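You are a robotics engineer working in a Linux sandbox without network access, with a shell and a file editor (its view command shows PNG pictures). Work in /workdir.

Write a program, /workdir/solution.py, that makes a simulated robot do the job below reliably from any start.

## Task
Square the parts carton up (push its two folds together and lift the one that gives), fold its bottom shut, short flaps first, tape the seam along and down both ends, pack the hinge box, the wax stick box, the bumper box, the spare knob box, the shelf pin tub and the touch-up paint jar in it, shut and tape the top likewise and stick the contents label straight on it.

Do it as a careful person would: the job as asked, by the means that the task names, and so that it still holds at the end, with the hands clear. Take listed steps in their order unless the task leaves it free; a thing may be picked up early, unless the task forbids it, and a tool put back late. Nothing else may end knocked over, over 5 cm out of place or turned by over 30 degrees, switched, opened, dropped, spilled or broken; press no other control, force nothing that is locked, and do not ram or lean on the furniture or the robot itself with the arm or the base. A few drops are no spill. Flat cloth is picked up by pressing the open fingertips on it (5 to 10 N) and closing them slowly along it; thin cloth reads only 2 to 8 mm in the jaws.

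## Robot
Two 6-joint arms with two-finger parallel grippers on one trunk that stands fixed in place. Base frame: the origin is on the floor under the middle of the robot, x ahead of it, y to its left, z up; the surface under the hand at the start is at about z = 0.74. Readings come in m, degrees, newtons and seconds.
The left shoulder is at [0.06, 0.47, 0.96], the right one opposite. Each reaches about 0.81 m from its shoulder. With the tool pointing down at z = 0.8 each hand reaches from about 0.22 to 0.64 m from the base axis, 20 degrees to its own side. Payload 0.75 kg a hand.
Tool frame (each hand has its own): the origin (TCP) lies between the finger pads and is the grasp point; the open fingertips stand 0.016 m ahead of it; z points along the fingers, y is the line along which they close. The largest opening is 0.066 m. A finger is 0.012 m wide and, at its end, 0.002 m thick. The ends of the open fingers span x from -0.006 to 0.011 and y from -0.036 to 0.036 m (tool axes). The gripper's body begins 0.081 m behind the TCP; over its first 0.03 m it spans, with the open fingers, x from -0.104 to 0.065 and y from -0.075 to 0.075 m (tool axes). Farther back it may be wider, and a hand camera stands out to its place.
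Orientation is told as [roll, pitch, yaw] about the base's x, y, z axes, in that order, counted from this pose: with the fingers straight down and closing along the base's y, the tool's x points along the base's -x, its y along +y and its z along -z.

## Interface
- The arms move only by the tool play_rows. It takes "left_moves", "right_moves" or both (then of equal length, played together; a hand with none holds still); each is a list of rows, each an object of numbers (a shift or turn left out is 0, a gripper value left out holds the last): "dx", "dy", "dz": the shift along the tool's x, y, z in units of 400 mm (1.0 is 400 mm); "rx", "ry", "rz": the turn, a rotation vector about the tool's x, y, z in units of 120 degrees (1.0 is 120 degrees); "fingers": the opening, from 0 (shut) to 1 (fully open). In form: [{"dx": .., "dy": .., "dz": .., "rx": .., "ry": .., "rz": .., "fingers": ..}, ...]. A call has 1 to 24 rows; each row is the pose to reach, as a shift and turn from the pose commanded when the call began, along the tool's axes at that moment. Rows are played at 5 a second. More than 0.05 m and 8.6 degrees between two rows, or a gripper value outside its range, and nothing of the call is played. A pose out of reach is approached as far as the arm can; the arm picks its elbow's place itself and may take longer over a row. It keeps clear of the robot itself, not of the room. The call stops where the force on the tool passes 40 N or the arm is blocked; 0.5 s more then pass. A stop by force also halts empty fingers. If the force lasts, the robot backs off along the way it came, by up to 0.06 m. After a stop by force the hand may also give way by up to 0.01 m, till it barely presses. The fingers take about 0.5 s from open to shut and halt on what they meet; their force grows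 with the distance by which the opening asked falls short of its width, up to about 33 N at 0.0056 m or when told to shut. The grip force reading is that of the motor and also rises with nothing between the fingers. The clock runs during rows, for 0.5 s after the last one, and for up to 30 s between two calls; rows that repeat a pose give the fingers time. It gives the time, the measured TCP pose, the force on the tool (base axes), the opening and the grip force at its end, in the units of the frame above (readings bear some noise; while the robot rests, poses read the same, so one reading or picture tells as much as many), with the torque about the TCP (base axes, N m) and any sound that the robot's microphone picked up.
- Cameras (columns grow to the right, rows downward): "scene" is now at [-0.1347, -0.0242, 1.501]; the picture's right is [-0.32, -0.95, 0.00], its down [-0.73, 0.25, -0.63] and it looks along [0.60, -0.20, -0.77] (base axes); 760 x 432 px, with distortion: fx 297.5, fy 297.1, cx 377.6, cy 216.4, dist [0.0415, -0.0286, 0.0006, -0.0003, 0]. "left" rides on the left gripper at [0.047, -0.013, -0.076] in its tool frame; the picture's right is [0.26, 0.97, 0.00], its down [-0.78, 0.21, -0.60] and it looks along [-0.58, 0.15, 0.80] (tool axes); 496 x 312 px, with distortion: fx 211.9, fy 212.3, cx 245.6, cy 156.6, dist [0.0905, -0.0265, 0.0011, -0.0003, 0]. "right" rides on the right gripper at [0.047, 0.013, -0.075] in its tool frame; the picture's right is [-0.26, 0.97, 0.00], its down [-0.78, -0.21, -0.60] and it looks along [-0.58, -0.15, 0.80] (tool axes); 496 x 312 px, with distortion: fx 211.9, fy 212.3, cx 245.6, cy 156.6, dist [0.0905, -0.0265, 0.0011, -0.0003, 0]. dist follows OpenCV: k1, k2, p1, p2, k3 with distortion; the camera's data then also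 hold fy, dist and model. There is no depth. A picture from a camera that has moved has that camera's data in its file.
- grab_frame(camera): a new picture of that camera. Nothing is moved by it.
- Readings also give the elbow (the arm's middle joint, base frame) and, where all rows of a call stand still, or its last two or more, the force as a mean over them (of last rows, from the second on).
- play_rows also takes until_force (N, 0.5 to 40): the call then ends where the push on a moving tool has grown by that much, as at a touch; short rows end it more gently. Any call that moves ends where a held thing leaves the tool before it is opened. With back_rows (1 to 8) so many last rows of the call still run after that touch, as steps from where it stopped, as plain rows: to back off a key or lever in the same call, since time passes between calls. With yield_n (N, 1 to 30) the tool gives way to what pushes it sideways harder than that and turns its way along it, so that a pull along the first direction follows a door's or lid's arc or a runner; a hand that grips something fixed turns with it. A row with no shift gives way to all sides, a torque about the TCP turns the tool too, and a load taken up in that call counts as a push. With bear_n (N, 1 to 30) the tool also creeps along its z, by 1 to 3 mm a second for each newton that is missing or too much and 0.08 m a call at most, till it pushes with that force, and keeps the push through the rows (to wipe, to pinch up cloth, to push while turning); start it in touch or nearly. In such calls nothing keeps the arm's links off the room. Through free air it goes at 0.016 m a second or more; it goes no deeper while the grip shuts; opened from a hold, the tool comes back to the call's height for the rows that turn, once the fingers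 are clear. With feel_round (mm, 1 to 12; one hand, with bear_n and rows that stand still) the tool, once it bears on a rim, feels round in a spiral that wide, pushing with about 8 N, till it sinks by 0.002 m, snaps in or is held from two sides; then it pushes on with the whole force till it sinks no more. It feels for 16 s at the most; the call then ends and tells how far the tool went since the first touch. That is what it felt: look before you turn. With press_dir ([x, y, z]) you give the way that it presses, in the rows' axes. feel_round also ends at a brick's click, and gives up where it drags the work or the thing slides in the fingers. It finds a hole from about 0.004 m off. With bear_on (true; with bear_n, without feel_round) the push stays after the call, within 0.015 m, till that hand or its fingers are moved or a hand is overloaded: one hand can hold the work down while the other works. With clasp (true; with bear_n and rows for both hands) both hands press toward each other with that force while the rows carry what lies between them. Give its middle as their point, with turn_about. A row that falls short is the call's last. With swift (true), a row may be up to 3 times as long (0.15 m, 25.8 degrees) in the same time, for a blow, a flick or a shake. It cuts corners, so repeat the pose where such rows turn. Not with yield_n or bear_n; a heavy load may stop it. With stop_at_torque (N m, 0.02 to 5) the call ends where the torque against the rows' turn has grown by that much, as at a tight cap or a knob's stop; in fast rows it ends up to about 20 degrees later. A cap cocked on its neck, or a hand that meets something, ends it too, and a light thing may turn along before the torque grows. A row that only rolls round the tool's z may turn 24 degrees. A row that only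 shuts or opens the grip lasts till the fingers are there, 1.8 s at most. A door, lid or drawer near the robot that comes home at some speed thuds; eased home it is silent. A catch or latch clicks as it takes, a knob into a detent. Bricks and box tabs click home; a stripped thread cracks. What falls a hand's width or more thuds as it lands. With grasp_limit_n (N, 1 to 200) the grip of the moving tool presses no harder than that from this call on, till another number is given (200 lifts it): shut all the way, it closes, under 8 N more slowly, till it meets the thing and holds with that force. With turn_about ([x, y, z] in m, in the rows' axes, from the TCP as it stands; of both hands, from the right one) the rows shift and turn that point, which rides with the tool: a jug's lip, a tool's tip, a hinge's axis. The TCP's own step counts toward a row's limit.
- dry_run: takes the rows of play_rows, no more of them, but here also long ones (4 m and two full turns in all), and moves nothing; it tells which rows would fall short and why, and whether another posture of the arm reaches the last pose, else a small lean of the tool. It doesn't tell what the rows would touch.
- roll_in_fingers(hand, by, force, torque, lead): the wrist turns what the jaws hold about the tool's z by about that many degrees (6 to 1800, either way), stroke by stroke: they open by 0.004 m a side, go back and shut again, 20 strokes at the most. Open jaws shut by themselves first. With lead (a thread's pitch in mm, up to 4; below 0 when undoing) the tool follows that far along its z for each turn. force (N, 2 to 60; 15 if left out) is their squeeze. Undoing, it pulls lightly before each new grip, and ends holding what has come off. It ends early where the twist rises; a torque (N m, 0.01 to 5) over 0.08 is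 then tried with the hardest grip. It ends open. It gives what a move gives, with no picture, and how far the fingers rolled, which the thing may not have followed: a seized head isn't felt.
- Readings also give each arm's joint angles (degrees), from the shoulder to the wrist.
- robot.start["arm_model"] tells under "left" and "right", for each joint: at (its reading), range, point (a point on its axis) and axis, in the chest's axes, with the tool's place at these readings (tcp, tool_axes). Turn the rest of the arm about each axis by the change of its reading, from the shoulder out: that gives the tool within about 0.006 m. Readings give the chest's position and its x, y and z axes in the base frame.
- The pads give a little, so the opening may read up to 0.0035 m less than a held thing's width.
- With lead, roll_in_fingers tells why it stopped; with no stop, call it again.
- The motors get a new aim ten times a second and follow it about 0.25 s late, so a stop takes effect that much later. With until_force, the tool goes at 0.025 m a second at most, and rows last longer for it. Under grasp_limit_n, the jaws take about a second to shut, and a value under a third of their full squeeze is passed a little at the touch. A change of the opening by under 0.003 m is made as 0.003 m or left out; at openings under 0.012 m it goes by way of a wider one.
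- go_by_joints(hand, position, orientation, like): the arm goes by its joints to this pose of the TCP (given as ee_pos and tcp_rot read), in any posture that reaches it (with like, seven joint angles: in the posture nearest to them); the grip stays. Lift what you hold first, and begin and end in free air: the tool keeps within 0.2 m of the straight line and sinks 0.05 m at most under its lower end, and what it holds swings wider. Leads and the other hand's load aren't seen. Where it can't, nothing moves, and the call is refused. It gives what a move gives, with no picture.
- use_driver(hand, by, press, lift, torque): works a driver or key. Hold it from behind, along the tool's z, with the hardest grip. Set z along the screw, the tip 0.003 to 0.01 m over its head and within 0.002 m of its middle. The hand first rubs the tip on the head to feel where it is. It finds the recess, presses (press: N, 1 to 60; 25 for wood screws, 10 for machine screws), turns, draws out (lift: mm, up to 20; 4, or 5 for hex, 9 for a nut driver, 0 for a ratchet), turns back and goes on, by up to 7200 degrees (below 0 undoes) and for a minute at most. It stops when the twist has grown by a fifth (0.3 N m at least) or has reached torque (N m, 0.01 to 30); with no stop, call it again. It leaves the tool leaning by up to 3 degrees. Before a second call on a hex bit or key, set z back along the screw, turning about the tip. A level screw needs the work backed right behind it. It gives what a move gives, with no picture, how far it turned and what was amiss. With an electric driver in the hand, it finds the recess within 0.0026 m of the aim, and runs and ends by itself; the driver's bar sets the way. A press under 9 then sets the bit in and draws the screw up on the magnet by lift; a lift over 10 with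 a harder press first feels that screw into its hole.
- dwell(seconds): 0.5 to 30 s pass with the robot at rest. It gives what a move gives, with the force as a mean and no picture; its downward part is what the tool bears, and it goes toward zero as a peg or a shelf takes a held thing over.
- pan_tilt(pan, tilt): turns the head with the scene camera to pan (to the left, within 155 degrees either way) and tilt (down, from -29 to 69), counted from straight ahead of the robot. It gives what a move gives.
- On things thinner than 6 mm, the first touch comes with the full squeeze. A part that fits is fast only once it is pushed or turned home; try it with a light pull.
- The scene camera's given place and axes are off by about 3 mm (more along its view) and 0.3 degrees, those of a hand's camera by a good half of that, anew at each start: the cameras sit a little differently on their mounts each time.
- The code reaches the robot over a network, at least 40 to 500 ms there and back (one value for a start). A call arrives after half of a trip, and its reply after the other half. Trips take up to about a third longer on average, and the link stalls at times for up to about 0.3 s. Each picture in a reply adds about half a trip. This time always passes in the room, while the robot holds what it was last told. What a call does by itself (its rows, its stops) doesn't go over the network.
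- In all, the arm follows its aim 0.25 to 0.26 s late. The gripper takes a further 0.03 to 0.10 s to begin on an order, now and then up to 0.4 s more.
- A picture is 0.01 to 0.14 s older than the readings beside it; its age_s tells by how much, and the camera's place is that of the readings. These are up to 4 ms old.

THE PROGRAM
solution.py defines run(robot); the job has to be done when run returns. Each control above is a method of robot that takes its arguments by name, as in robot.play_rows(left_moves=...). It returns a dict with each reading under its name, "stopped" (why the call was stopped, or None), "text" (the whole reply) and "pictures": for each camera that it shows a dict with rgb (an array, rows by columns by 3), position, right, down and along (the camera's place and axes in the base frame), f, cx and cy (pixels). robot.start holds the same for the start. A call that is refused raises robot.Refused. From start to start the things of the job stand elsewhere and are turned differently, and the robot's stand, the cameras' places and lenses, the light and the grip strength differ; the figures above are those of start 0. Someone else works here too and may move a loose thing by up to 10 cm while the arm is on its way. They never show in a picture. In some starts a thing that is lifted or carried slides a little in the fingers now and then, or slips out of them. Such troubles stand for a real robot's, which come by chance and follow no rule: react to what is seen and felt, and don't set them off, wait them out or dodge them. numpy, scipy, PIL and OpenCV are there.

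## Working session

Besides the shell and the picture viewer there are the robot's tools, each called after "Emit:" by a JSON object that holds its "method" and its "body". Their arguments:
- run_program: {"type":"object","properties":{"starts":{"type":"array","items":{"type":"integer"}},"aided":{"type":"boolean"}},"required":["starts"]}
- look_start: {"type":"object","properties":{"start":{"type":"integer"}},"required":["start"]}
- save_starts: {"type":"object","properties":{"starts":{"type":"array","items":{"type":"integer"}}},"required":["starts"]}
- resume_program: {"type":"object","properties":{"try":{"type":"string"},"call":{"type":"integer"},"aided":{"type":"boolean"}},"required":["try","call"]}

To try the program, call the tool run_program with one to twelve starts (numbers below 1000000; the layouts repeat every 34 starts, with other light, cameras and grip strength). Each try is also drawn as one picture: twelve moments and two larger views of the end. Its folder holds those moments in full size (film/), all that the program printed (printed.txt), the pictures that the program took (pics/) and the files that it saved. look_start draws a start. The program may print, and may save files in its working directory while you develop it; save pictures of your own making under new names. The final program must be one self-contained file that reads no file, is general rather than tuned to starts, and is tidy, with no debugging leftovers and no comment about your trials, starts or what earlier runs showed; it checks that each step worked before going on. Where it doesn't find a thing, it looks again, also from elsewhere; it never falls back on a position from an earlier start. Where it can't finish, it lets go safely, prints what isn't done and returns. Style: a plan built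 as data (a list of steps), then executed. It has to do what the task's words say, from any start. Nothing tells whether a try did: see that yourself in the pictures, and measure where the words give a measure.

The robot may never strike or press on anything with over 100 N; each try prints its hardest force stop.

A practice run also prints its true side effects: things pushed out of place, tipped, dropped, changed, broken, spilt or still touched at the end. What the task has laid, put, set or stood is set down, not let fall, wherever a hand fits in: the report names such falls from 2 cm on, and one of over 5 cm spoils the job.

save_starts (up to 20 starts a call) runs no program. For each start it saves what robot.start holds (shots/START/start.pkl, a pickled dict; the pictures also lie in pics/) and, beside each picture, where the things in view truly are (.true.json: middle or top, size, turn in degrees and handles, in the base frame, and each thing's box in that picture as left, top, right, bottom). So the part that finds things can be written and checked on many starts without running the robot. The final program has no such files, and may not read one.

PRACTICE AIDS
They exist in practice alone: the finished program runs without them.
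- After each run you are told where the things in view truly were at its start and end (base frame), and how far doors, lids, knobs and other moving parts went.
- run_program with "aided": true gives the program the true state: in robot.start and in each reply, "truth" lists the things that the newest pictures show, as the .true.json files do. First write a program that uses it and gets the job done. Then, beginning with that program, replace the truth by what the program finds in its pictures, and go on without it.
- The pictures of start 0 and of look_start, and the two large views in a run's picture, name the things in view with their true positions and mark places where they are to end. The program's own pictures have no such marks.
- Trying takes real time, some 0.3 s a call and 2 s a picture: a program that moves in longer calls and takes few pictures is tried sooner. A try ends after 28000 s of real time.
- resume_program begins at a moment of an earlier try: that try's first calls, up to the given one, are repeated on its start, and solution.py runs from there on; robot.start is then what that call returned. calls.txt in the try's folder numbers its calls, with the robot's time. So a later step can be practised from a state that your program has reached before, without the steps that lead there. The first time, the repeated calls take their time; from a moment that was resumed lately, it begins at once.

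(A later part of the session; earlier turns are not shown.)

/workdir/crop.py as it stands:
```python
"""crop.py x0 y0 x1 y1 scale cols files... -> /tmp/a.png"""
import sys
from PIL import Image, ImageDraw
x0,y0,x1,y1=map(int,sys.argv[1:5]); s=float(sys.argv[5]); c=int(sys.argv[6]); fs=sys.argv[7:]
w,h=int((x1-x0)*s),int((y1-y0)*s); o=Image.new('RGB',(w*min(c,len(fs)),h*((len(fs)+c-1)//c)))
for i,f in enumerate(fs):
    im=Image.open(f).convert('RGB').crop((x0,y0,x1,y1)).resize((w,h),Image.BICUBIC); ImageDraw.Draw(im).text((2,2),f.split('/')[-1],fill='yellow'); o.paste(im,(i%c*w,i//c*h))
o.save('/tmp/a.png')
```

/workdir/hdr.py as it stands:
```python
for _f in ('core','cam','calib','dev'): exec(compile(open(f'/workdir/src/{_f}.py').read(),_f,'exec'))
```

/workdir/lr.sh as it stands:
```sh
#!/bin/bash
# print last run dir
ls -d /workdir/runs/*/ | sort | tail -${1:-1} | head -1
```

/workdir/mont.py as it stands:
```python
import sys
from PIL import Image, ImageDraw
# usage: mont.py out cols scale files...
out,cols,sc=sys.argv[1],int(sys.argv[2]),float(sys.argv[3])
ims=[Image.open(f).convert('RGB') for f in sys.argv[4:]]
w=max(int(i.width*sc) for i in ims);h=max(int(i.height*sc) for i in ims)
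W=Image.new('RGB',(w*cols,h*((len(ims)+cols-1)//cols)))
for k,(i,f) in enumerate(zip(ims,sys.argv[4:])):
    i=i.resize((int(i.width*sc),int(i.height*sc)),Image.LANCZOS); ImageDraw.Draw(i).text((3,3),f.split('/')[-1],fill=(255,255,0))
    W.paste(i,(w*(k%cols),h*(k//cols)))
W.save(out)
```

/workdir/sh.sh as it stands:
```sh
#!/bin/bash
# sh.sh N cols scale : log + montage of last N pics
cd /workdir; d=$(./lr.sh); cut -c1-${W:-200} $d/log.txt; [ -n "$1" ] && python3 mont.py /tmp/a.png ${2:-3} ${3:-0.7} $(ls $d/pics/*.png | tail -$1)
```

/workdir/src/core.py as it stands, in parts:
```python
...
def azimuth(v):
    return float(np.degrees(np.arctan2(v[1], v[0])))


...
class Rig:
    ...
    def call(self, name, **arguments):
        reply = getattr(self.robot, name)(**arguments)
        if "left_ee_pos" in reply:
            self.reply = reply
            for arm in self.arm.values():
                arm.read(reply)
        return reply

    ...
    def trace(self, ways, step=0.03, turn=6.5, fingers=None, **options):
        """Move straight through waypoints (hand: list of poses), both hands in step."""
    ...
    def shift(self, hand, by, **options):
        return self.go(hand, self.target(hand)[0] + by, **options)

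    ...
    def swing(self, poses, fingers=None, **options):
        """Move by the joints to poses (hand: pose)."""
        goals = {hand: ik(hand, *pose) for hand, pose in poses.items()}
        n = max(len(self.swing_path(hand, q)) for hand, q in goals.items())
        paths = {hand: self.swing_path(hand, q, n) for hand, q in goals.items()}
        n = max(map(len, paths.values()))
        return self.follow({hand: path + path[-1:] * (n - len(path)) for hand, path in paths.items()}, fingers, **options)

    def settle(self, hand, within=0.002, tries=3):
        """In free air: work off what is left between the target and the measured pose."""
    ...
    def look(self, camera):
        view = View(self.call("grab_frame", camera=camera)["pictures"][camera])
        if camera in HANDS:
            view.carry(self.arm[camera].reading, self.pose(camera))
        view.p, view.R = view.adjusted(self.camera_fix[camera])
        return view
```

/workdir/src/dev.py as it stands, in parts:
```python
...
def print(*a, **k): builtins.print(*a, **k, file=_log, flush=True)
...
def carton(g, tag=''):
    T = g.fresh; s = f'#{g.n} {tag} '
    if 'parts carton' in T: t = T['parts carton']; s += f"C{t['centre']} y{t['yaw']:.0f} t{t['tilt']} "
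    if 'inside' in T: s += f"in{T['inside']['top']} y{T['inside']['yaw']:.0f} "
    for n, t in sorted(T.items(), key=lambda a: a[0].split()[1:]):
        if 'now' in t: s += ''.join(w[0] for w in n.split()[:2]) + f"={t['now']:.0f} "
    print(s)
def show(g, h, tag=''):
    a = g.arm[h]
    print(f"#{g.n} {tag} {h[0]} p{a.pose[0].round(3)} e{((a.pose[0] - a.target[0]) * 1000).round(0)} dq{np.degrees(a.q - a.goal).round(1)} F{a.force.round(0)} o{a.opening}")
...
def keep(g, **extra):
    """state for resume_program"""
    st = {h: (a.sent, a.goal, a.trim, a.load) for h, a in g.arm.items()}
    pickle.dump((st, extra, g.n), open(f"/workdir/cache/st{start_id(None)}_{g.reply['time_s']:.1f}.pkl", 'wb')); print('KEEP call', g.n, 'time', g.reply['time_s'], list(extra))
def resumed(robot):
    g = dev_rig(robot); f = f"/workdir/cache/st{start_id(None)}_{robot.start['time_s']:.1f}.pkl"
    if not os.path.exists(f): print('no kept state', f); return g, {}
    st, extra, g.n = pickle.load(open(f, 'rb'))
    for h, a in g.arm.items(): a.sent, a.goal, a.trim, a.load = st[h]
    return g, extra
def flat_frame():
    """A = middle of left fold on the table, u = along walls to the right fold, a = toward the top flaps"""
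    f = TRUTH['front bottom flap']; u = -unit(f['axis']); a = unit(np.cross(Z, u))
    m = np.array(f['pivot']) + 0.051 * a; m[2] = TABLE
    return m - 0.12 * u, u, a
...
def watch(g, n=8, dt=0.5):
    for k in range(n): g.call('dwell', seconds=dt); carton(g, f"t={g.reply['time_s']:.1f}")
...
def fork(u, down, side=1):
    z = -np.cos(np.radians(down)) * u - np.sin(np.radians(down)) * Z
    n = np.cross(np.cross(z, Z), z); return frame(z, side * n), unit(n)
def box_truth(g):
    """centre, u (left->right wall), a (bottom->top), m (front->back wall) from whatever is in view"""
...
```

Emit:
{"method": "resume_program", "body": {"try": "009_start0", "call": 85, "aided": true}}

```text
start 0: the program ran to its end; ended at 244 s after 60 calls; force stops 0; side effects: none; picture: runs/020_start0/film.png
truly, at the start (base frame, m): hinge box middle [0.308, 0.049, 0.76], turned 97.0 degrees; parts carton inside top [0.425, -0.26, 0.828], turned -90.0 degrees; wax stick box middle [0.345, -0.045, 0.751], turned -89.0 degrees; bumper box middle [0.424, 0.112, 0.75], turned 159.0 degrees; spare knob box middle [0.42, -0.045, 0.76], turned -89.0 degrees; shelf pin tub middle [0.502, 0.003, 0.757], turned 146.0 degrees; touch-up paint jar middle [0.414, 0.019, 0.761], turned -159.0 degrees; contents label middle [0.59, 0.005, 0.815], turned -90.0 degrees; parts carton front bottom flap middle [0.376, -0.26, 0.742], turned to 0.0 degrees (shut 90.0, open 0.0); parts carton left bottom flap middle [0.38, -0.225, 0.749], turned to 0.0 degrees (shut 90.0, open 0.0); parts carton back bottom flap middle [0.376, -0.43, 0.752], turned to 0.0 degrees (shut 90.0, open 0.0); parts carton left wall middle [0.47, -0.225, 0.749], turned to 2.0 degrees (shut 90.0, open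 0.0); parts carton back wall middle [0.47, -0.43, 0.752], turned to 178.0 degrees (shut 90.0, open 0.0); parts carton left top flap middle [0.56, -0.225, 0.749], turned to 0.0 degrees (shut 90.0, open 0.0); parts carton front top flap middle [0.564, -0.26, 0.742], turned to 0.0 degrees (shut 90.0, open 0.0); parts carton back top flap middle [0.564, -0.43, 0.752], turned to 0.0 degrees (shut 90.0, open 0.0)
truly, at the end (base frame, m): parts carton middle [0.396, -0.028, 0.742], turned -89.0 degrees; hinge box middle [0.415, 0.22, 0.76], turned -180.0 degrees; parts carton inside top [0.351, -0.028, 0.829], turned -89.0 degrees; wax stick box middle [0.393, 0.407, 0.751], turned 1.0 degrees; bumper box middle [0.358, 0.311, 0.75], turned -179.0 degrees; spare knob box middle [0.355, 0.499, 0.76], turned 0.0 degrees; shelf pin tub middle [0.456, 0.499, 0.757], turned -165.0 degrees; touch-up paint jar middle [0.446, 0.31, 0.761], turned -106.0 degrees; contents label middle [0.59, 0.005, 0.815], turned -90.0 degrees; parts carton left wall middle [0.395, 0.008, 0.749], turned to 2.0 degrees (shut 90.0, open 0.0); parts carton left bottom flap middle [0.306, 0.007, 0.748], turned to 0.4 degrees (shut 90.0, open 0.0); parts carton left top flap middle [0.485, 0.009, 0.748], turned to 0.2 degrees (shut 90.0, open 0.0); parts carton front bottom flap middle [0.302, -0.029, 0.742], turned to -0.1 degrees (shut 90.0, open 0.0); green light lead middle [0.396, 0.22, 0.743]; green plug middle [0.506, 0.172, 0.747], turned -90.0 degrees; parts carton front top flap middle [0.49, -0.026, 0.742], turned to 0.1 degrees (shut 90.0, open 0.0)
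truly, parts that move: parts carton front bottom flap turns from 90 (shut) to 0 (open) degrees: 0 at the start, -0.1 to 0.1 on the way, -0.1 at the end; parts carton left bottom flap turns from 90 (shut) to 0 (open) degrees: 0 at the start, 0 to 0.4 on the way, 0.4 at the end; parts carton back bottom flap turns from 90 (shut) to 0 (open) degrees: 0 at the start, 0 to 0 on the way, 0 at the end; parts carton left wall turns from 90 (shut) to 0 (open) degrees: 2 at the start, 2 to 2.1 on the way, 2 at the end; parts carton back wall turns from 90 (shut) to 0 (open) degrees: 178 at the start, 177.9 to 178 on the way, 178 at the end; parts carton left top flap turns from 90 (shut) to 0 (open) degrees: 0 at the start, 0 to 0.2 on the way, 0.2 at the end; parts carton front top flap turns from 90 (shut) to 0 (open) degrees: 0 at the start, 0 to 0.1 on the way, 0.1 at the end; parts carton back top flap turns from 90 (shut) to 0 (open) degrees: 0 at the start, 0 to 0 on the way, 0 at the end
```

```bash
cd /workdir && W=230 ./sh.sh | sed 's/ dq\[[^]]*\]//; s/ in\[[^]]*\] y[-0-9]*//' | grep -v "'axis'"; d=$(./lr.sh); python3 crop.py 200 100 560 330 1.1 4 $(ls $d/pics/*.png | tail -4)
```

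```text
hinge box 0.0433
[0.415, 0.22, 0.76]
#108 press r p[ 0.469 -0.293  0.77 ] e[-1. -1.  7.] F[ 0. -1. 11.] o0.0659
#109 dragged r p[ 0.394 -0.253  0.771] e[ 4. -0.  7.] F[ 2. -2.  5.] o0.0659
#109  C[0.398, -0.219, 0.742] y-89 t0 fb=0 lb=0 bb=0 ft=0 lt=0 lw=2 bw=178 
[ 0.3904 -0.0995  0.74  ] [ 0.03   -0.9996 -0.    ] [ 0.9996  0.03   -0.    ]
KEEP call 112 time 196.1 []
#118  l p[ 0.389 -0.066  0.757] e[ 2. -0.  2.] F[ 2. -4. -1.] o0.0
#118  r p[ 0.399 -0.509  0.773] e[-4.  3. -1.] F[-6.  2.  3.] o0.0655
#118  C[0.394, -0.219, 0.742] y-89 t0 lb=0 bb=0 fb=0 lt=0 bt=0 lw=2 bw=178 
#119  l p[ 0.391 -0.09   0.757] e[3. 1. 3.] F[-5.  9.  4.] o0.0
#119  r p[ 0.403 -0.485  0.773] e[ 1. -5. -2.] F[ 6. -9. -4.] o0.0659
#119  C[0.396, -0.218, 0.742] y-89 t0 lb=0 bb=0 fb=0 lt=0 bt=0 lw=2 bw=178 
#121 10 r p[ 0.402 -0.484  0.792] e[ 0. -8. -2.] F[  1. -10.  -1.] o0.0659
#121  C[0.397, -0.217, 0.747] y-89 t3 lb=0 bb=0 fb=0 lt=0 bt=0 lw=2 bw=178 
#122 20 r p[ 0.401 -0.472  0.822] e[ 0. -3. -1.] F[-5. -3. -2.] o0.0659
#122  C[0.397, -0.216, 0.759] y-89 t8 lb=0 bb=0 fb=0 lt=0 bt=0 bw=178 lw=2 
#123 35 r p[ 0.399 -0.45   0.861] e[-2. -3. -2.] F[ 2. -3. -3.] o0.0659
#123  C[0.397, -0.214, 0.774] y-89 t16 bb=0 lb=0 fb=0 bt=0 lt=0 bw=178 lw=2 
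#124 50 r p[ 0.401 -0.419  0.896] e[ 1. -2. -0.] F[ 2. -3.  0.] o0.0659
#124  C[0.397, -0.209, 0.789] y-89 t23 bb=0 lb=0 fb=0 bt=0 lt=0 bw=178 lw=2 
#125 65 r p[ 0.399 -0.393  0.919] e[ 0. -1. -1.] F[ 3. -2. -0.] o0.0659
#125  C[0.396, -0.205, 0.8] y-89 t29 bb=0 lb=0 fb=0 bt=0 lt=0 bw=178 lw=2 
#126 78 r p[ 0.401 -0.365  0.937] e[  3. -10.   4.] F[-5. -9.  5.] o0.0659
#126  C[0.396, -0.199, 0.809] y-88 t34 bb=0 lb=0 fb=0 bt=0 lt=0 bw=178 lw=2 
#129 stop gone C[0.393, -0.163, 0.801] y-88 t30 bb=0 lb=0 bt=0 bw=178 lw=2 
#130 85 r p[ 0.399 -0.339  0.907] e[ 1. -2. -1.] F[ 2. -1.  0.] o0.0659
#130  C[0.394, -0.133, 0.793] y-88 t25 bb=0 lb=0 bt=0 bw=178 lw=2 
#131 95 r p[ 0.397 -0.314  0.908] e[ 0. -1. -1.] F[ 3. -0. -1.] o0.0659
#131  C[0.394, -0.108, 0.793] y-89 t25 bb=0 lb=0 bt=0 bw=178 lw=2 
#132 105 r p[ 0.396 -0.29   0.902] e[-0. -1. -2.] F[-2.  1. -2.] o0.0659
#132  C[0.394, -0.083, 0.791] y-89 t24 bb=0 lb=0 bt=0 lt=0 bw=178 lw=2 
#133 115 r p[ 0.396 -0.269  0.891] e[ 1. -2. -2.] F[-3. -1. -2.] o0.0659
#133  C[0.395, -0.057, 0.788] y-89 t23 bb=0 lb=0 fb=0 bt=0 lt=0 bw=178 lw=2 
#134 125 r p[ 0.396 -0.249  0.878] e[ 2. -0. -0.] F[ 2.  1. -2.] o0.0659
#134  C[0.395, -0.033, 0.784] y-89 t21 bb=0 lb=0 fb=0 bt=0 lt=0 bw=178 lw=2 
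#135 136 r p[ 0.396 -0.237  0.856] e[ 2. -2. -1.] F[ 3.  1. -0.] o0.0659
#135  C[0.396, -0.016, 0.778] y-89 t18 bb=0 lb=0 fb=0 bt=0 lt=0 bw=178 lw=2 
#137 t=235.1 C[0.396, -0.016, 0.778] y-89 t18 bb=0 lb=0 fb=0 bt=0 lt=0 bw=178 lw=2 
#138 120 C[0.396, -0.018, 0.781] y-90 t19 bb=0 lb=0 fb=0 bt=0 lt=0 bw=178 lw=2 
#139 100 C[0.396, -0.028, 0.742] y-89 t0 lb=0 fb=-0 lt=0 lw=2 bw=178 
#140 85 C[0.396, -0.028, 0.742] y-89 t0 lb=0 fb=-0 lt=0 ft=0 lw=2 
#142 t=242.1 C[0.396, -0.028, 0.742] y-89 t0 lb=0 fb=-0 lt=0 ft=0 lw=2 
#143 t=243.2 C[0.396, -0.028, 0.742] y-89 t0 lb=0 fb=-0 lt=0 ft=0 lw=2 
   box c[ 0.397 -0.114  0.735] u[ 0.01 -0.99 -0.11] a[1.   0.01 0.  ] th2 n6 res1.2
{'name': 'parts carton', 'centre': [0.396, -0.028, 0.742], 'size': [0.24, 0.101, 0.004], 'yaw': -89.0, 'tilt': 0, 'foot_top_z': [0.74, 0.744]}
{'name': 'parts carton inside', 'top': [0.351, -0.028, 0.829], 'size': [0.228, 0.158], 'yaw': -89.0}
KEEP call 145 time 244.3 []
```

View /tmp/a.png

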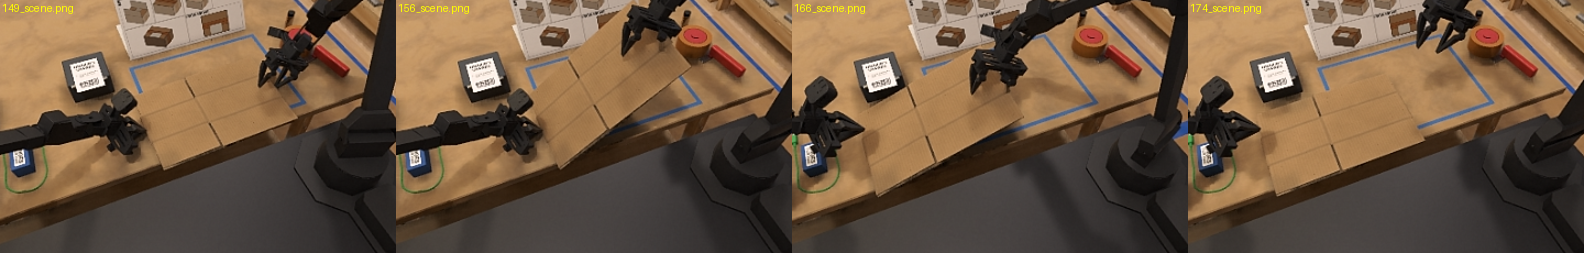

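```bash
cd /workdir && cat hdr.py - > solution.py <<'E'
def run(robot):
    g,_=resumed(robot); L,Rr='left','right'
    g.look('scene'); A,u,a=flat_frame()
    B=A+0.243*u; RL=aim(azimuth(u)+10,42); RR,n=fork(u,70)
    PL=A+0.004*Z-0.002*u
    def hand(pt): return pt+0.033*n-0.016*RR[:,2],RR
    def arc(th,push,drop):
        t=np.radians(th); corner=B+0.170*(np.cos(t)*u+np.sin(t)*Z)+0.004*Z
        slope=np.radians(max(th,70))
        return hand(corner-drop*(Z+u/np.tan(slope))+(0.002-push)*u)
    p0=A+0.412*u+0.003*Z
    g.swing({L:tip(PL-0.02*u+0.06*Z,RL),Rr:hand(p0+0.02*u+0.06*Z)},{L:0,Rr:1}); g.settle(L); g.settle(Rr)
    g.trace({L:[tip(PL-0.02*u,RL)],Rr:[hand(p0+0.02*u)]},step=0.015)
    g.trace({L:[tip(PL+0.008*u,RL)],Rr:[arc(2,0.022,0.007)]},step=0.006); show(g,L); show(g,Rr); carton(g); g.look('scene')
    for th,push,drop in ((6,.022,.007),(12,.022,.007),(20,.02,.007),(35,.014,.008),(50,.01,.01),(65,.006,.012),(78,.003,.016)):
        g.go(Rr,*arc(th,push,drop),step=0.01); show(g,Rr,th); carton(g)
    if TRUTH['back wall']['now']>150: return
    g.look('scene'); g.shift(L,-0.05*u+0.02*Z); g.shift(L,-0.12*u+0.1*Z); carton(g,'stop gone')
    for th in (85,95,105,115,125,136):
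        g.go(Rr,*arc(th,0,0.025),step=0.01); show(g,Rr,th); carton(g)
    g.look('scene'); watch(g,1)
    for th in (120,100,85):
        g.go(Rr,*arc(th,0,0.016),step=0.02); carton(g,th)
    g.shift(Rr,0.03*u+0.05*Z); watch(g,2); g.look('scene'); box_truth(g); [print(t) for t in g.fresh.values() if 'carton' in t['name']]; g.call('dwell',seconds=0.5); keep(g)
E
```

```text
(no output)
```

Emit:
{"method": "resume_program", "body": {"try": "020_start0", "call": 112, "aided": true}}

```text
start 0: the program ran to its end; ended at 223 s after 16 calls; force stops 0; side effects: spares carton left is still touched; spares carton right is still touched; spares carton back is still touched; picture: runs/021_start0/film.png
truly, at the start (base frame, m): hinge box middle [0.308, 0.049, 0.76], turned 97.0 degrees; parts carton inside top [0.425, -0.26, 0.828], turned -90.0 degrees; wax stick box middle [0.345, -0.045, 0.751], turned -89.0 degrees; bumper box middle [0.424, 0.112, 0.75], turned 159.0 degrees; spare knob box middle [0.42, -0.045, 0.76], turned -89.0 degrees; shelf pin tub middle [0.502, 0.003, 0.757], turned 146.0 degrees; touch-up paint jar middle [0.414, 0.019, 0.761], turned -159.0 degrees; contents label middle [0.59, 0.005, 0.815], turned -90.0 degrees; parts carton front bottom flap middle [0.376, -0.26, 0.742], turned to 0.0 degrees (shut 90.0, open 0.0); parts carton left bottom flap middle [0.38, -0.225, 0.749], turned to 0.0 degrees (shut 90.0, open 0.0); parts carton back bottom flap middle [0.376, -0.43, 0.752], turned to 0.0 degrees (shut 90.0, open 0.0); parts carton left wall middle [0.47, -0.225, 0.749], turned to 2.0 degrees (shut 90.0, open 0.0); parts carton back wall middle [0.47, -0.43, 0.752], turned to 178.0 degrees (shut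 90.0, open 0.0); parts carton left top flap middle [0.56, -0.225, 0.749], turned to 0.0 degrees (shut 90.0, open 0.0); parts carton front top flap middle [0.564, -0.26, 0.742], turned to 0.0 degrees (shut 90.0, open 0.0); parts carton back top flap middle [0.564, -0.43, 0.752], turned to 0.0 degrees (shut 90.0, open 0.0)
truly, at the end (base frame, m): parts carton middle [0.398, -0.196, 0.811], turned -88.0 degrees; hinge box middle [0.362, 0.084, 0.76], turned 97.0 degrees; parts carton inside top [0.352, -0.147, 0.882], turned -88.0 degrees; wax stick box middle [0.393, 0.407, 0.751], turned 1.0 degrees; bumper box middle [0.358, 0.311, 0.75], turned -179.0 degrees; spare knob box middle [0.355, 0.499, 0.76], turned 0.0 degrees; shelf pin tub middle [0.456, 0.499, 0.757], turned -165.0 degrees; touch-up paint jar middle [0.446, 0.31, 0.761], turned -106.0 degrees; contents label middle [0.59, 0.005, 0.815], turned -90.0 degrees; parts carton back wall middle [0.403, -0.328, 0.919], turned to 178.0 degrees (shut 90.0, open 0.0); parts carton left wall middle [0.397, -0.164, 0.796], turned to 2.0 degrees (shut 90.0, open 0.0); parts carton back bottom flap middle [0.309, -0.331, 0.918], turned to 0.0 degrees (shut 90.0, open 0.0); parts carton back top flap middle [0.497, -0.325, 0.919], turned to 0.0 degrees (shut 90.0, open 0.0); parts carton left bottom flap middle [0.307, -0.167, 0.796], turned to 0.0 degrees (shut 90.0, open 0.0); parts carton left top flap middle [0.487, -0.161, 0.796], turned to 0.0 degrees (shut 90.0, open 0.0); parts carton front bottom flap middle [0.305, -0.199, 0.811], turned to 0.1 degrees (shut 90.0, open 0.0)
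truly, parts that move: parts carton front bottom flap turns from 90 (shut) to 0 (open) degrees: 0 at the start, 0 to 0.1 on the way, 0.1 at the end; parts carton left bottom flap turns from 90 (shut) to 0 (open) degrees: 0 at the start, 0 to 0 on the way, 0 at the end; parts carton back bottom flap turns from 90 (shut) to 0 (open) degrees: 0 at the start, 0 to 0 on the way, 0 at the end; parts carton left wall turns from 90 (shut) to 0 (open) degrees: 2 at the start, 2 to 2 on the way, 2 at the end; parts carton back wall turns from 90 (shut) to 0 (open) degrees: 178 at the start, 178 to 178 on the way, 178 at the end; parts carton left top flap turns from 90 (shut) to 0 (open) degrees: 0 at the start, 0 to 0 on the way, 0 at the end; parts carton front top flap turns from 90 (shut) to 0 (open) degrees: 0 at the start, 0 to 0 on the way, 0 at the end; parts carton back top flap turns from 90 (shut) to 0 (open) degrees: 0 at the start, 0 to 0 on the way, 0 at the end
```

```bash
cd /workdir && sed -i "s/        if 'now' in t: s += .*/        if 'now' in t and (abs(t['now']) > 2.5 or 'wall' in n) and not (n == 'back wall' and 'left wall' in T): s += ''.join(w[0] for w in n.split()[:2]) + f\"={t['now']:.0f} \"/; /if 'inside' in T: s +=/d" src/dev.py; W=230 ./sh.sh | sed 's/ dq\[[^]]*\]//; s/ in\[[^]]*\] y[-0-9]*//; s/ [a-z][bt]=-\?0//g' | sed "s/'handles.*'axis'/axis/"; d=$(./lr.sh); python3 crop.py 200 100 560 330 1.1 4 $(ls $d/pics/*.png | tail -4)
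```

```text
#120  l p[ 0.398 -0.09   0.76 ] e[11.  5.  5.] F[-0.  9.  3.] o0.0
#120  r p[ 0.401 -0.477  0.769] e[  1. -12.  -1.] F[  2. -14.  -3.] o0.0659
#120  C[0.399, -0.215, 0.742] y-89 t0 bw=178 lw=2 
#122 6 r p[ 0.403 -0.477  0.78 ] e[  2. -12.  -1.] F[  1. -13.  -3.] o0.0659
#122  C[0.4, -0.215, 0.745] y-89 t2 lw=2 bw=178 
#123 12 r p[ 0.402 -0.475  0.798] e[  2. -14.  -1.] F[  4. -15.  -2.] o0.0659
#123  C[0.4, -0.215, 0.751] y-89 t4 lw=2 bw=178 
#124 20 r p[ 0.402 -0.472  0.822] e[  2. -15.   0.] F[  1. -14.  -0.] o0.0662
#124  C[0.401, -0.214, 0.758] y-90 t8 lw=2 bw=178 
#125 35 r p[ 0.404 -0.463  0.862] e[  4. -21.   3.] F[  2. -19.   3.] o0.0662
#125  C[0.401, -0.211, 0.77] y-89 t14 lw=2 bw=178 
#126 50 r p[ 0.404 -0.42   0.897] e[ 5. -5.  6.] F[ 3. -4.  5.] o0.0659
#126  C[0.401, -0.206, 0.792] y-89 t25 bw=178 lw=2 
#127 65 r p[ 0.398 -0.385  0.914] e[ 0. -4.  2.] F[ 5. -2.  1.] o0.0659
#127  C[0.397, -0.202, 0.805] y-89 t32 bw=178 lw=2 
#128 78 r p[ 0.404 -0.368  0.932] e[  8. -20.  11.] F[ -4. -21.  13.] o0.0662
#128  C[0.398, -0.196, 0.811] y-88 t36 bw=178 lw=2 
```

View /tmp/a.png

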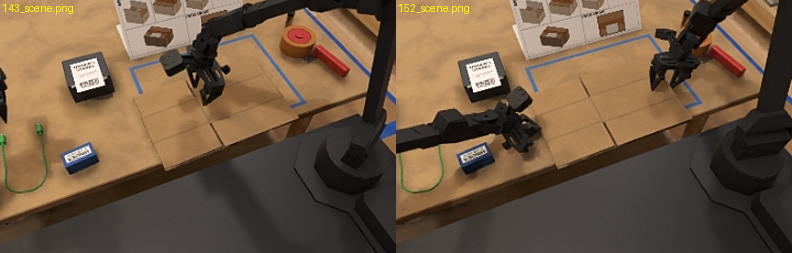

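```bash
cd /workdir
cat hdr.py - > solution.py <<'E'
def run(robot):
    g,_=resumed(robot); L,Rr='left','right'
    first=True
    for lroll,lh,kind,down,h in ((90,0.001,'fork',45,0.010),(90,0.001,'fork',45,0.007),(90,0.001,'fork',45,0.013),(90,0.001,'fork',58,0.010),(90,0.001,'side',45,0.004),(90,0.001,'side',85,0.002),(0,0.004,'fork',45,0.010),(0,0.004,'side',45,0.004)):
        g.look('scene'); A,u,a=flat_frame(); print('====',lroll,lh,kind,down,h)
        B=A+0.24*u; RL=aim(azimuth(u)+10,42,lroll); RR,n=fork(u,down)
        if kind=='side': RR,n=aim(azimuth(-u),down),0*n
        PL=A+lh*Z
        def hand(pt): return pt+0.033*n-0.016*RR[:,2],RR
        def arc(th,push):
            t=np.radians(th); return hand(B+0.170*(np.cos(t)*u+np.sin(t)*Z)+(h-0.006)*Z-push*u)
        p0=A+0.41*u+h*Z
        g.swing({L:tip(PL-0.015*u+0.03*Z,RL),Rr:hand(p0+0.015*u+0.03*Z)},{L:0,Rr:1}); 
        g.trace({L:[tip(PL-0.012*u,RL)],Rr:[hand(p0+0.012*u)]},step=0.015); g.settle(Rr,0.001); show(g,L); show(g,Rr)
        g.trace({L:[tip(PL+0.008*u,RL)],Rr:[arc(2,0.016)]},step=0.006); show(g,L); show(g,Rr); carton(g)
        for th in (8,14,20):
            g.go(Rr,*arc(th,0.016),step=0.01); show(g,Rr,th); carton(g)
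        g.go(Rr,*arc(2,0.004),step=0.015); g.trace({L:[tip(PL-0.02*u+0.04*Z,RL)],Rr:[hand(p0+0.02*u+0.05*Z)]}); carton(g,'back')
        if TRUTH['left wall']['now']>2.5:
            R=aim(90,80); p=A+0.17*u+0.012*Z; g.swing({Rr:tip(p+0.06*Z,R)}); g.go(Rr,*tip(p-0.002*Z,R)); g.call('dwell',seconds=2); g.shift(Rr,0.06*Z); carton(g,'flattened')
E
```

```text
(no output)
```

Emit:
{"method": "resume_program", "body": {"try": "020_start0", "call": 112, "aided": true}}

```text
start 0: the program crashed; ended at 210 s after 7 calls; force stops 0; side effects: hinge box was let fall 5 cm into its place; picture: runs/022_start0/film.png
truly, at the start (base frame, m): hinge box middle [0.308, 0.049, 0.76], turned 97.0 degrees; parts carton inside top [0.425, -0.26, 0.828], turned -90.0 degrees; wax stick box middle [0.345, -0.045, 0.751], turned -89.0 degrees; bumper box middle [0.424, 0.112, 0.75], turned 159.0 degrees; spare knob box middle [0.42, -0.045, 0.76], turned -89.0 degrees; shelf pin tub middle [0.502, 0.003, 0.757], turned 146.0 degrees; touch-up paint jar middle [0.414, 0.019, 0.761], turned -159.0 degrees; contents label middle [0.59, 0.005, 0.815], turned -90.0 degrees; parts carton front bottom flap middle [0.376, -0.26, 0.742], turned to 0.0 degrees (shut 90.0, open 0.0); parts carton left bottom flap middle [0.38, -0.225, 0.749], turned to 0.0 degrees (shut 90.0, open 0.0); parts carton back bottom flap middle [0.376, -0.43, 0.752], turned to 0.0 degrees (shut 90.0, open 0.0); parts carton left wall middle [0.47, -0.225, 0.749], turned to 2.0 degrees (shut 90.0, open 0.0); parts carton back wall middle [0.47, -0.43, 0.752], turned to 178.0 degrees (shut 90.0, open 0.0); parts carton left top flap middle [0.56, -0.225, 0.749], turned to 0.0 degrees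 (shut 90.0, open 0.0); parts carton front top flap middle [0.564, -0.26, 0.742], turned to 0.0 degrees (shut 90.0, open 0.0); parts carton back top flap middle [0.564, -0.43, 0.752], turned to 0.0 degrees (shut 90.0, open 0.0)
truly, at the end (base frame, m): parts carton middle [0.392, -0.22, 0.742], turned -88.0 degrees; hinge box middle [0.361, 0.085, 0.76], turned 98.0 degrees; parts carton inside top [0.348, -0.221, 0.828], turned -88.0 degrees; wax stick box middle [0.393, 0.407, 0.751], turned 1.0 degrees; bumper box middle [0.358, 0.311, 0.75], turned -179.0 degrees; spare knob box middle [0.355, 0.499, 0.76], turned 0.0 degrees; shelf pin tub middle [0.456, 0.499, 0.757], turned -165.0 degrees; touch-up paint jar middle [0.446, 0.31, 0.761], turned -106.0 degrees; contents label middle [0.59, 0.005, 0.815], turned -90.0 degrees; parts carton right wall middle [0.399, -0.425, 0.745], turned to 2.0 degrees (shut 90.0, open 0.0); parts carton left wall middle [0.391, -0.185, 0.749], turned to 2.0 degrees (shut 90.0, open 0.0); parts carton back wall middle [0.398, -0.39, 0.752], turned to 178.0 degrees (shut 90.0, open 0.0); parts carton right bottom flap middle [0.309, -0.428, 0.745], turned to 0.0 degrees (shut 90.0, open 0.0); parts carton right top flap middle [0.489, -0.422, 0.745], turned to -0.0 degrees (shut 90.0, open 0.0); parts carton left bottom flap middle [0.301, -0.188, 0.749], turned to 0.0 degrees (shut 90.0, open 0.0); parts carton left top flap middle [0.481, -0.182, 0.749], turned to 0.0 degrees (shut 90.0, open 0.0)
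truly, parts that move: parts carton front bottom flap turns from 90 (shut) to 0 (open) degrees: 0 at the start, 0 to 0.1 on the way, 0.1 at the end; parts carton left bottom flap turns from 90 (shut) to 0 (open) degrees: 0 at the start, 0 to 0 on the way, 0 at the end; parts carton back bottom flap turns from 90 (shut) to 0 (open) degrees: 0 at the start, 0 to 0 on the way, 0 at the end; parts carton left wall turns from 90 (shut) to 0 (open) degrees: 2 at the start, 2 to 2 on the way, 2 at the end; parts carton back wall turns from 90 (shut) to 0 (open) degrees: 178 at the start, 178 to 178 on the way, 178 at the end; parts carton left top flap turns from 90 (shut) to 0 (open) degrees: 0 at the start, 0 to 0 on the way, 0 at the end; parts carton front top flap turns from 90 (shut) to 0 (open) degrees: 0 at the start, 0 to 0 on the way, 0 at the end; parts carton back top flap turns from 90 (shut) to 0 (open) degrees: 0 at the start, 0 to 0 on the way, 0 at the end
Traceback (most recent call last):
  File "solution.py", line 16, in run
    g.trace({L:[tip(PL+0.008*u,RL)],Rr:[arc(2,0.016)]},step=0.006); show(g,L); show(g,Rr); carton(g)
    ~~~~~~~^^^^^^^^^^^^^^^^^^^^^^^^^^^^^^^^^^^^^^^^^^^^^^^^^^^^^^^
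  File "core", line 299, in trace
  File "core", line 227, in joints_along
<run_path>.OutOfReach: the left arm's joints cannot follow to [ 0.387 -0.089  0.752]
```

```bash
cd /workdir && ./sh.sh | sed 's/ dq\[[^]]*\]//; s/ o0.*//; s/ p\[[^]]*\]//; s/C\[[^]]*\]//; s/^#[0-9]* //' | tr -s ' ' | awk '/====/{printf "\n"} {printf "%s | ", $0}'
```

```text
==== 90 0.001 fork 45 0.01 |  l e[ 3. -2. 5.] F[-2. 2. 2.] |  r e[ 0. 0. -0.] F[ 5. -2. -4.] | 
```

```bash
cd /workdir && ls && wc -l src/*.py && cat solution.py
```

```text
ana1.py
ana2.py
ana3.py
ana4.py
cache
crop.py
hdr.py
lr.sh
mock.py
mont.py
pics
runs
sh.sh
shots
solution.py
src
start0
tools.py
   32 src/calib.py
  165 src/cam.py
  349 src/core.py
  104 src/dev.py
  650 total
for _f in ('core','cam','calib','dev'): exec(compile(open(f'/workdir/src/{_f}.py').read(),_f,'exec'))
def run(robot):
    g,_=resumed(robot); L,Rr='left','right'
    first=True
    for lroll,lh,kind,down,h in ((90,0.001,'fork',45,0.010),(90,0.001,'fork',45,0.007),(90,0.001,'fork',45,0.013),(90,0.001,'fork',58,0.010),(90,0.001,'side',45,0.004),(90,0.001,'side',85,0.002),(0,0.004,'fork',45,0.010),(0,0.004,'side',45,0.004)):
        g.look('scene'); A,u,a=flat_frame(); print('====',lroll,lh,kind,down,h)
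        B=A+0.24*u; RL=aim(azimuth(u)+10,42,lroll); RR,n=fork(u,down)
        if kind=='side': RR,n=aim(azimuth(-u),down),0*n
        PL=A+lh*Z
        def hand(pt): return pt+0.033*n-0.016*RR[:,2],RR
        def arc(th,push):
            t=np.radians(th); return hand(B+0.170*(np.cos(t)*u+np.sin(t)*Z)+(h-0.006)*Z-push*u)
        p0=A+0.41*u+h*Z
        g.swing({L:tip(PL-0.015*u+0.03*Z,RL),Rr:hand(p0+0.015*u+0.03*Z)},{L:0,Rr:1}); 
        g.trace({L:[tip(PL-0.012*u,RL)],Rr:[hand(p0+0.012*u)]},step=0.015); g.settle(Rr,0.001); show(g,L); show(g,Rr)
        g.trace({L:[tip(PL+0.008*u,RL)],Rr:[arc(2,0.016)]},step=0.006); show(g,L); show(g,Rr); carton(g)
        for th in (8,14,20):
            g.go(Rr,*arc(th,0.016),step=0.01); show(g,Rr,th); carton(g)
        g.go(Rr,*arc(2,0.004),step=0.015); g.trace({L:[tip(PL-0.02*u+0.04*Z,RL)],Rr:[hand(p0+0.02*u+0.05*Z)]}); carton(g,'back')
        if TRUTH['left wall']['now']>2.5:
            R=aim(90,80); p=A+0.17*u+0.012*Z; g.swing({Rr:tip(p+0.06*Z,R)}); g.go(Rr,*tip(p-0.002*Z,R)); g.call('dwell',seconds=2); g.shift(Rr,0.06*Z); carton(g,'flattened')
```

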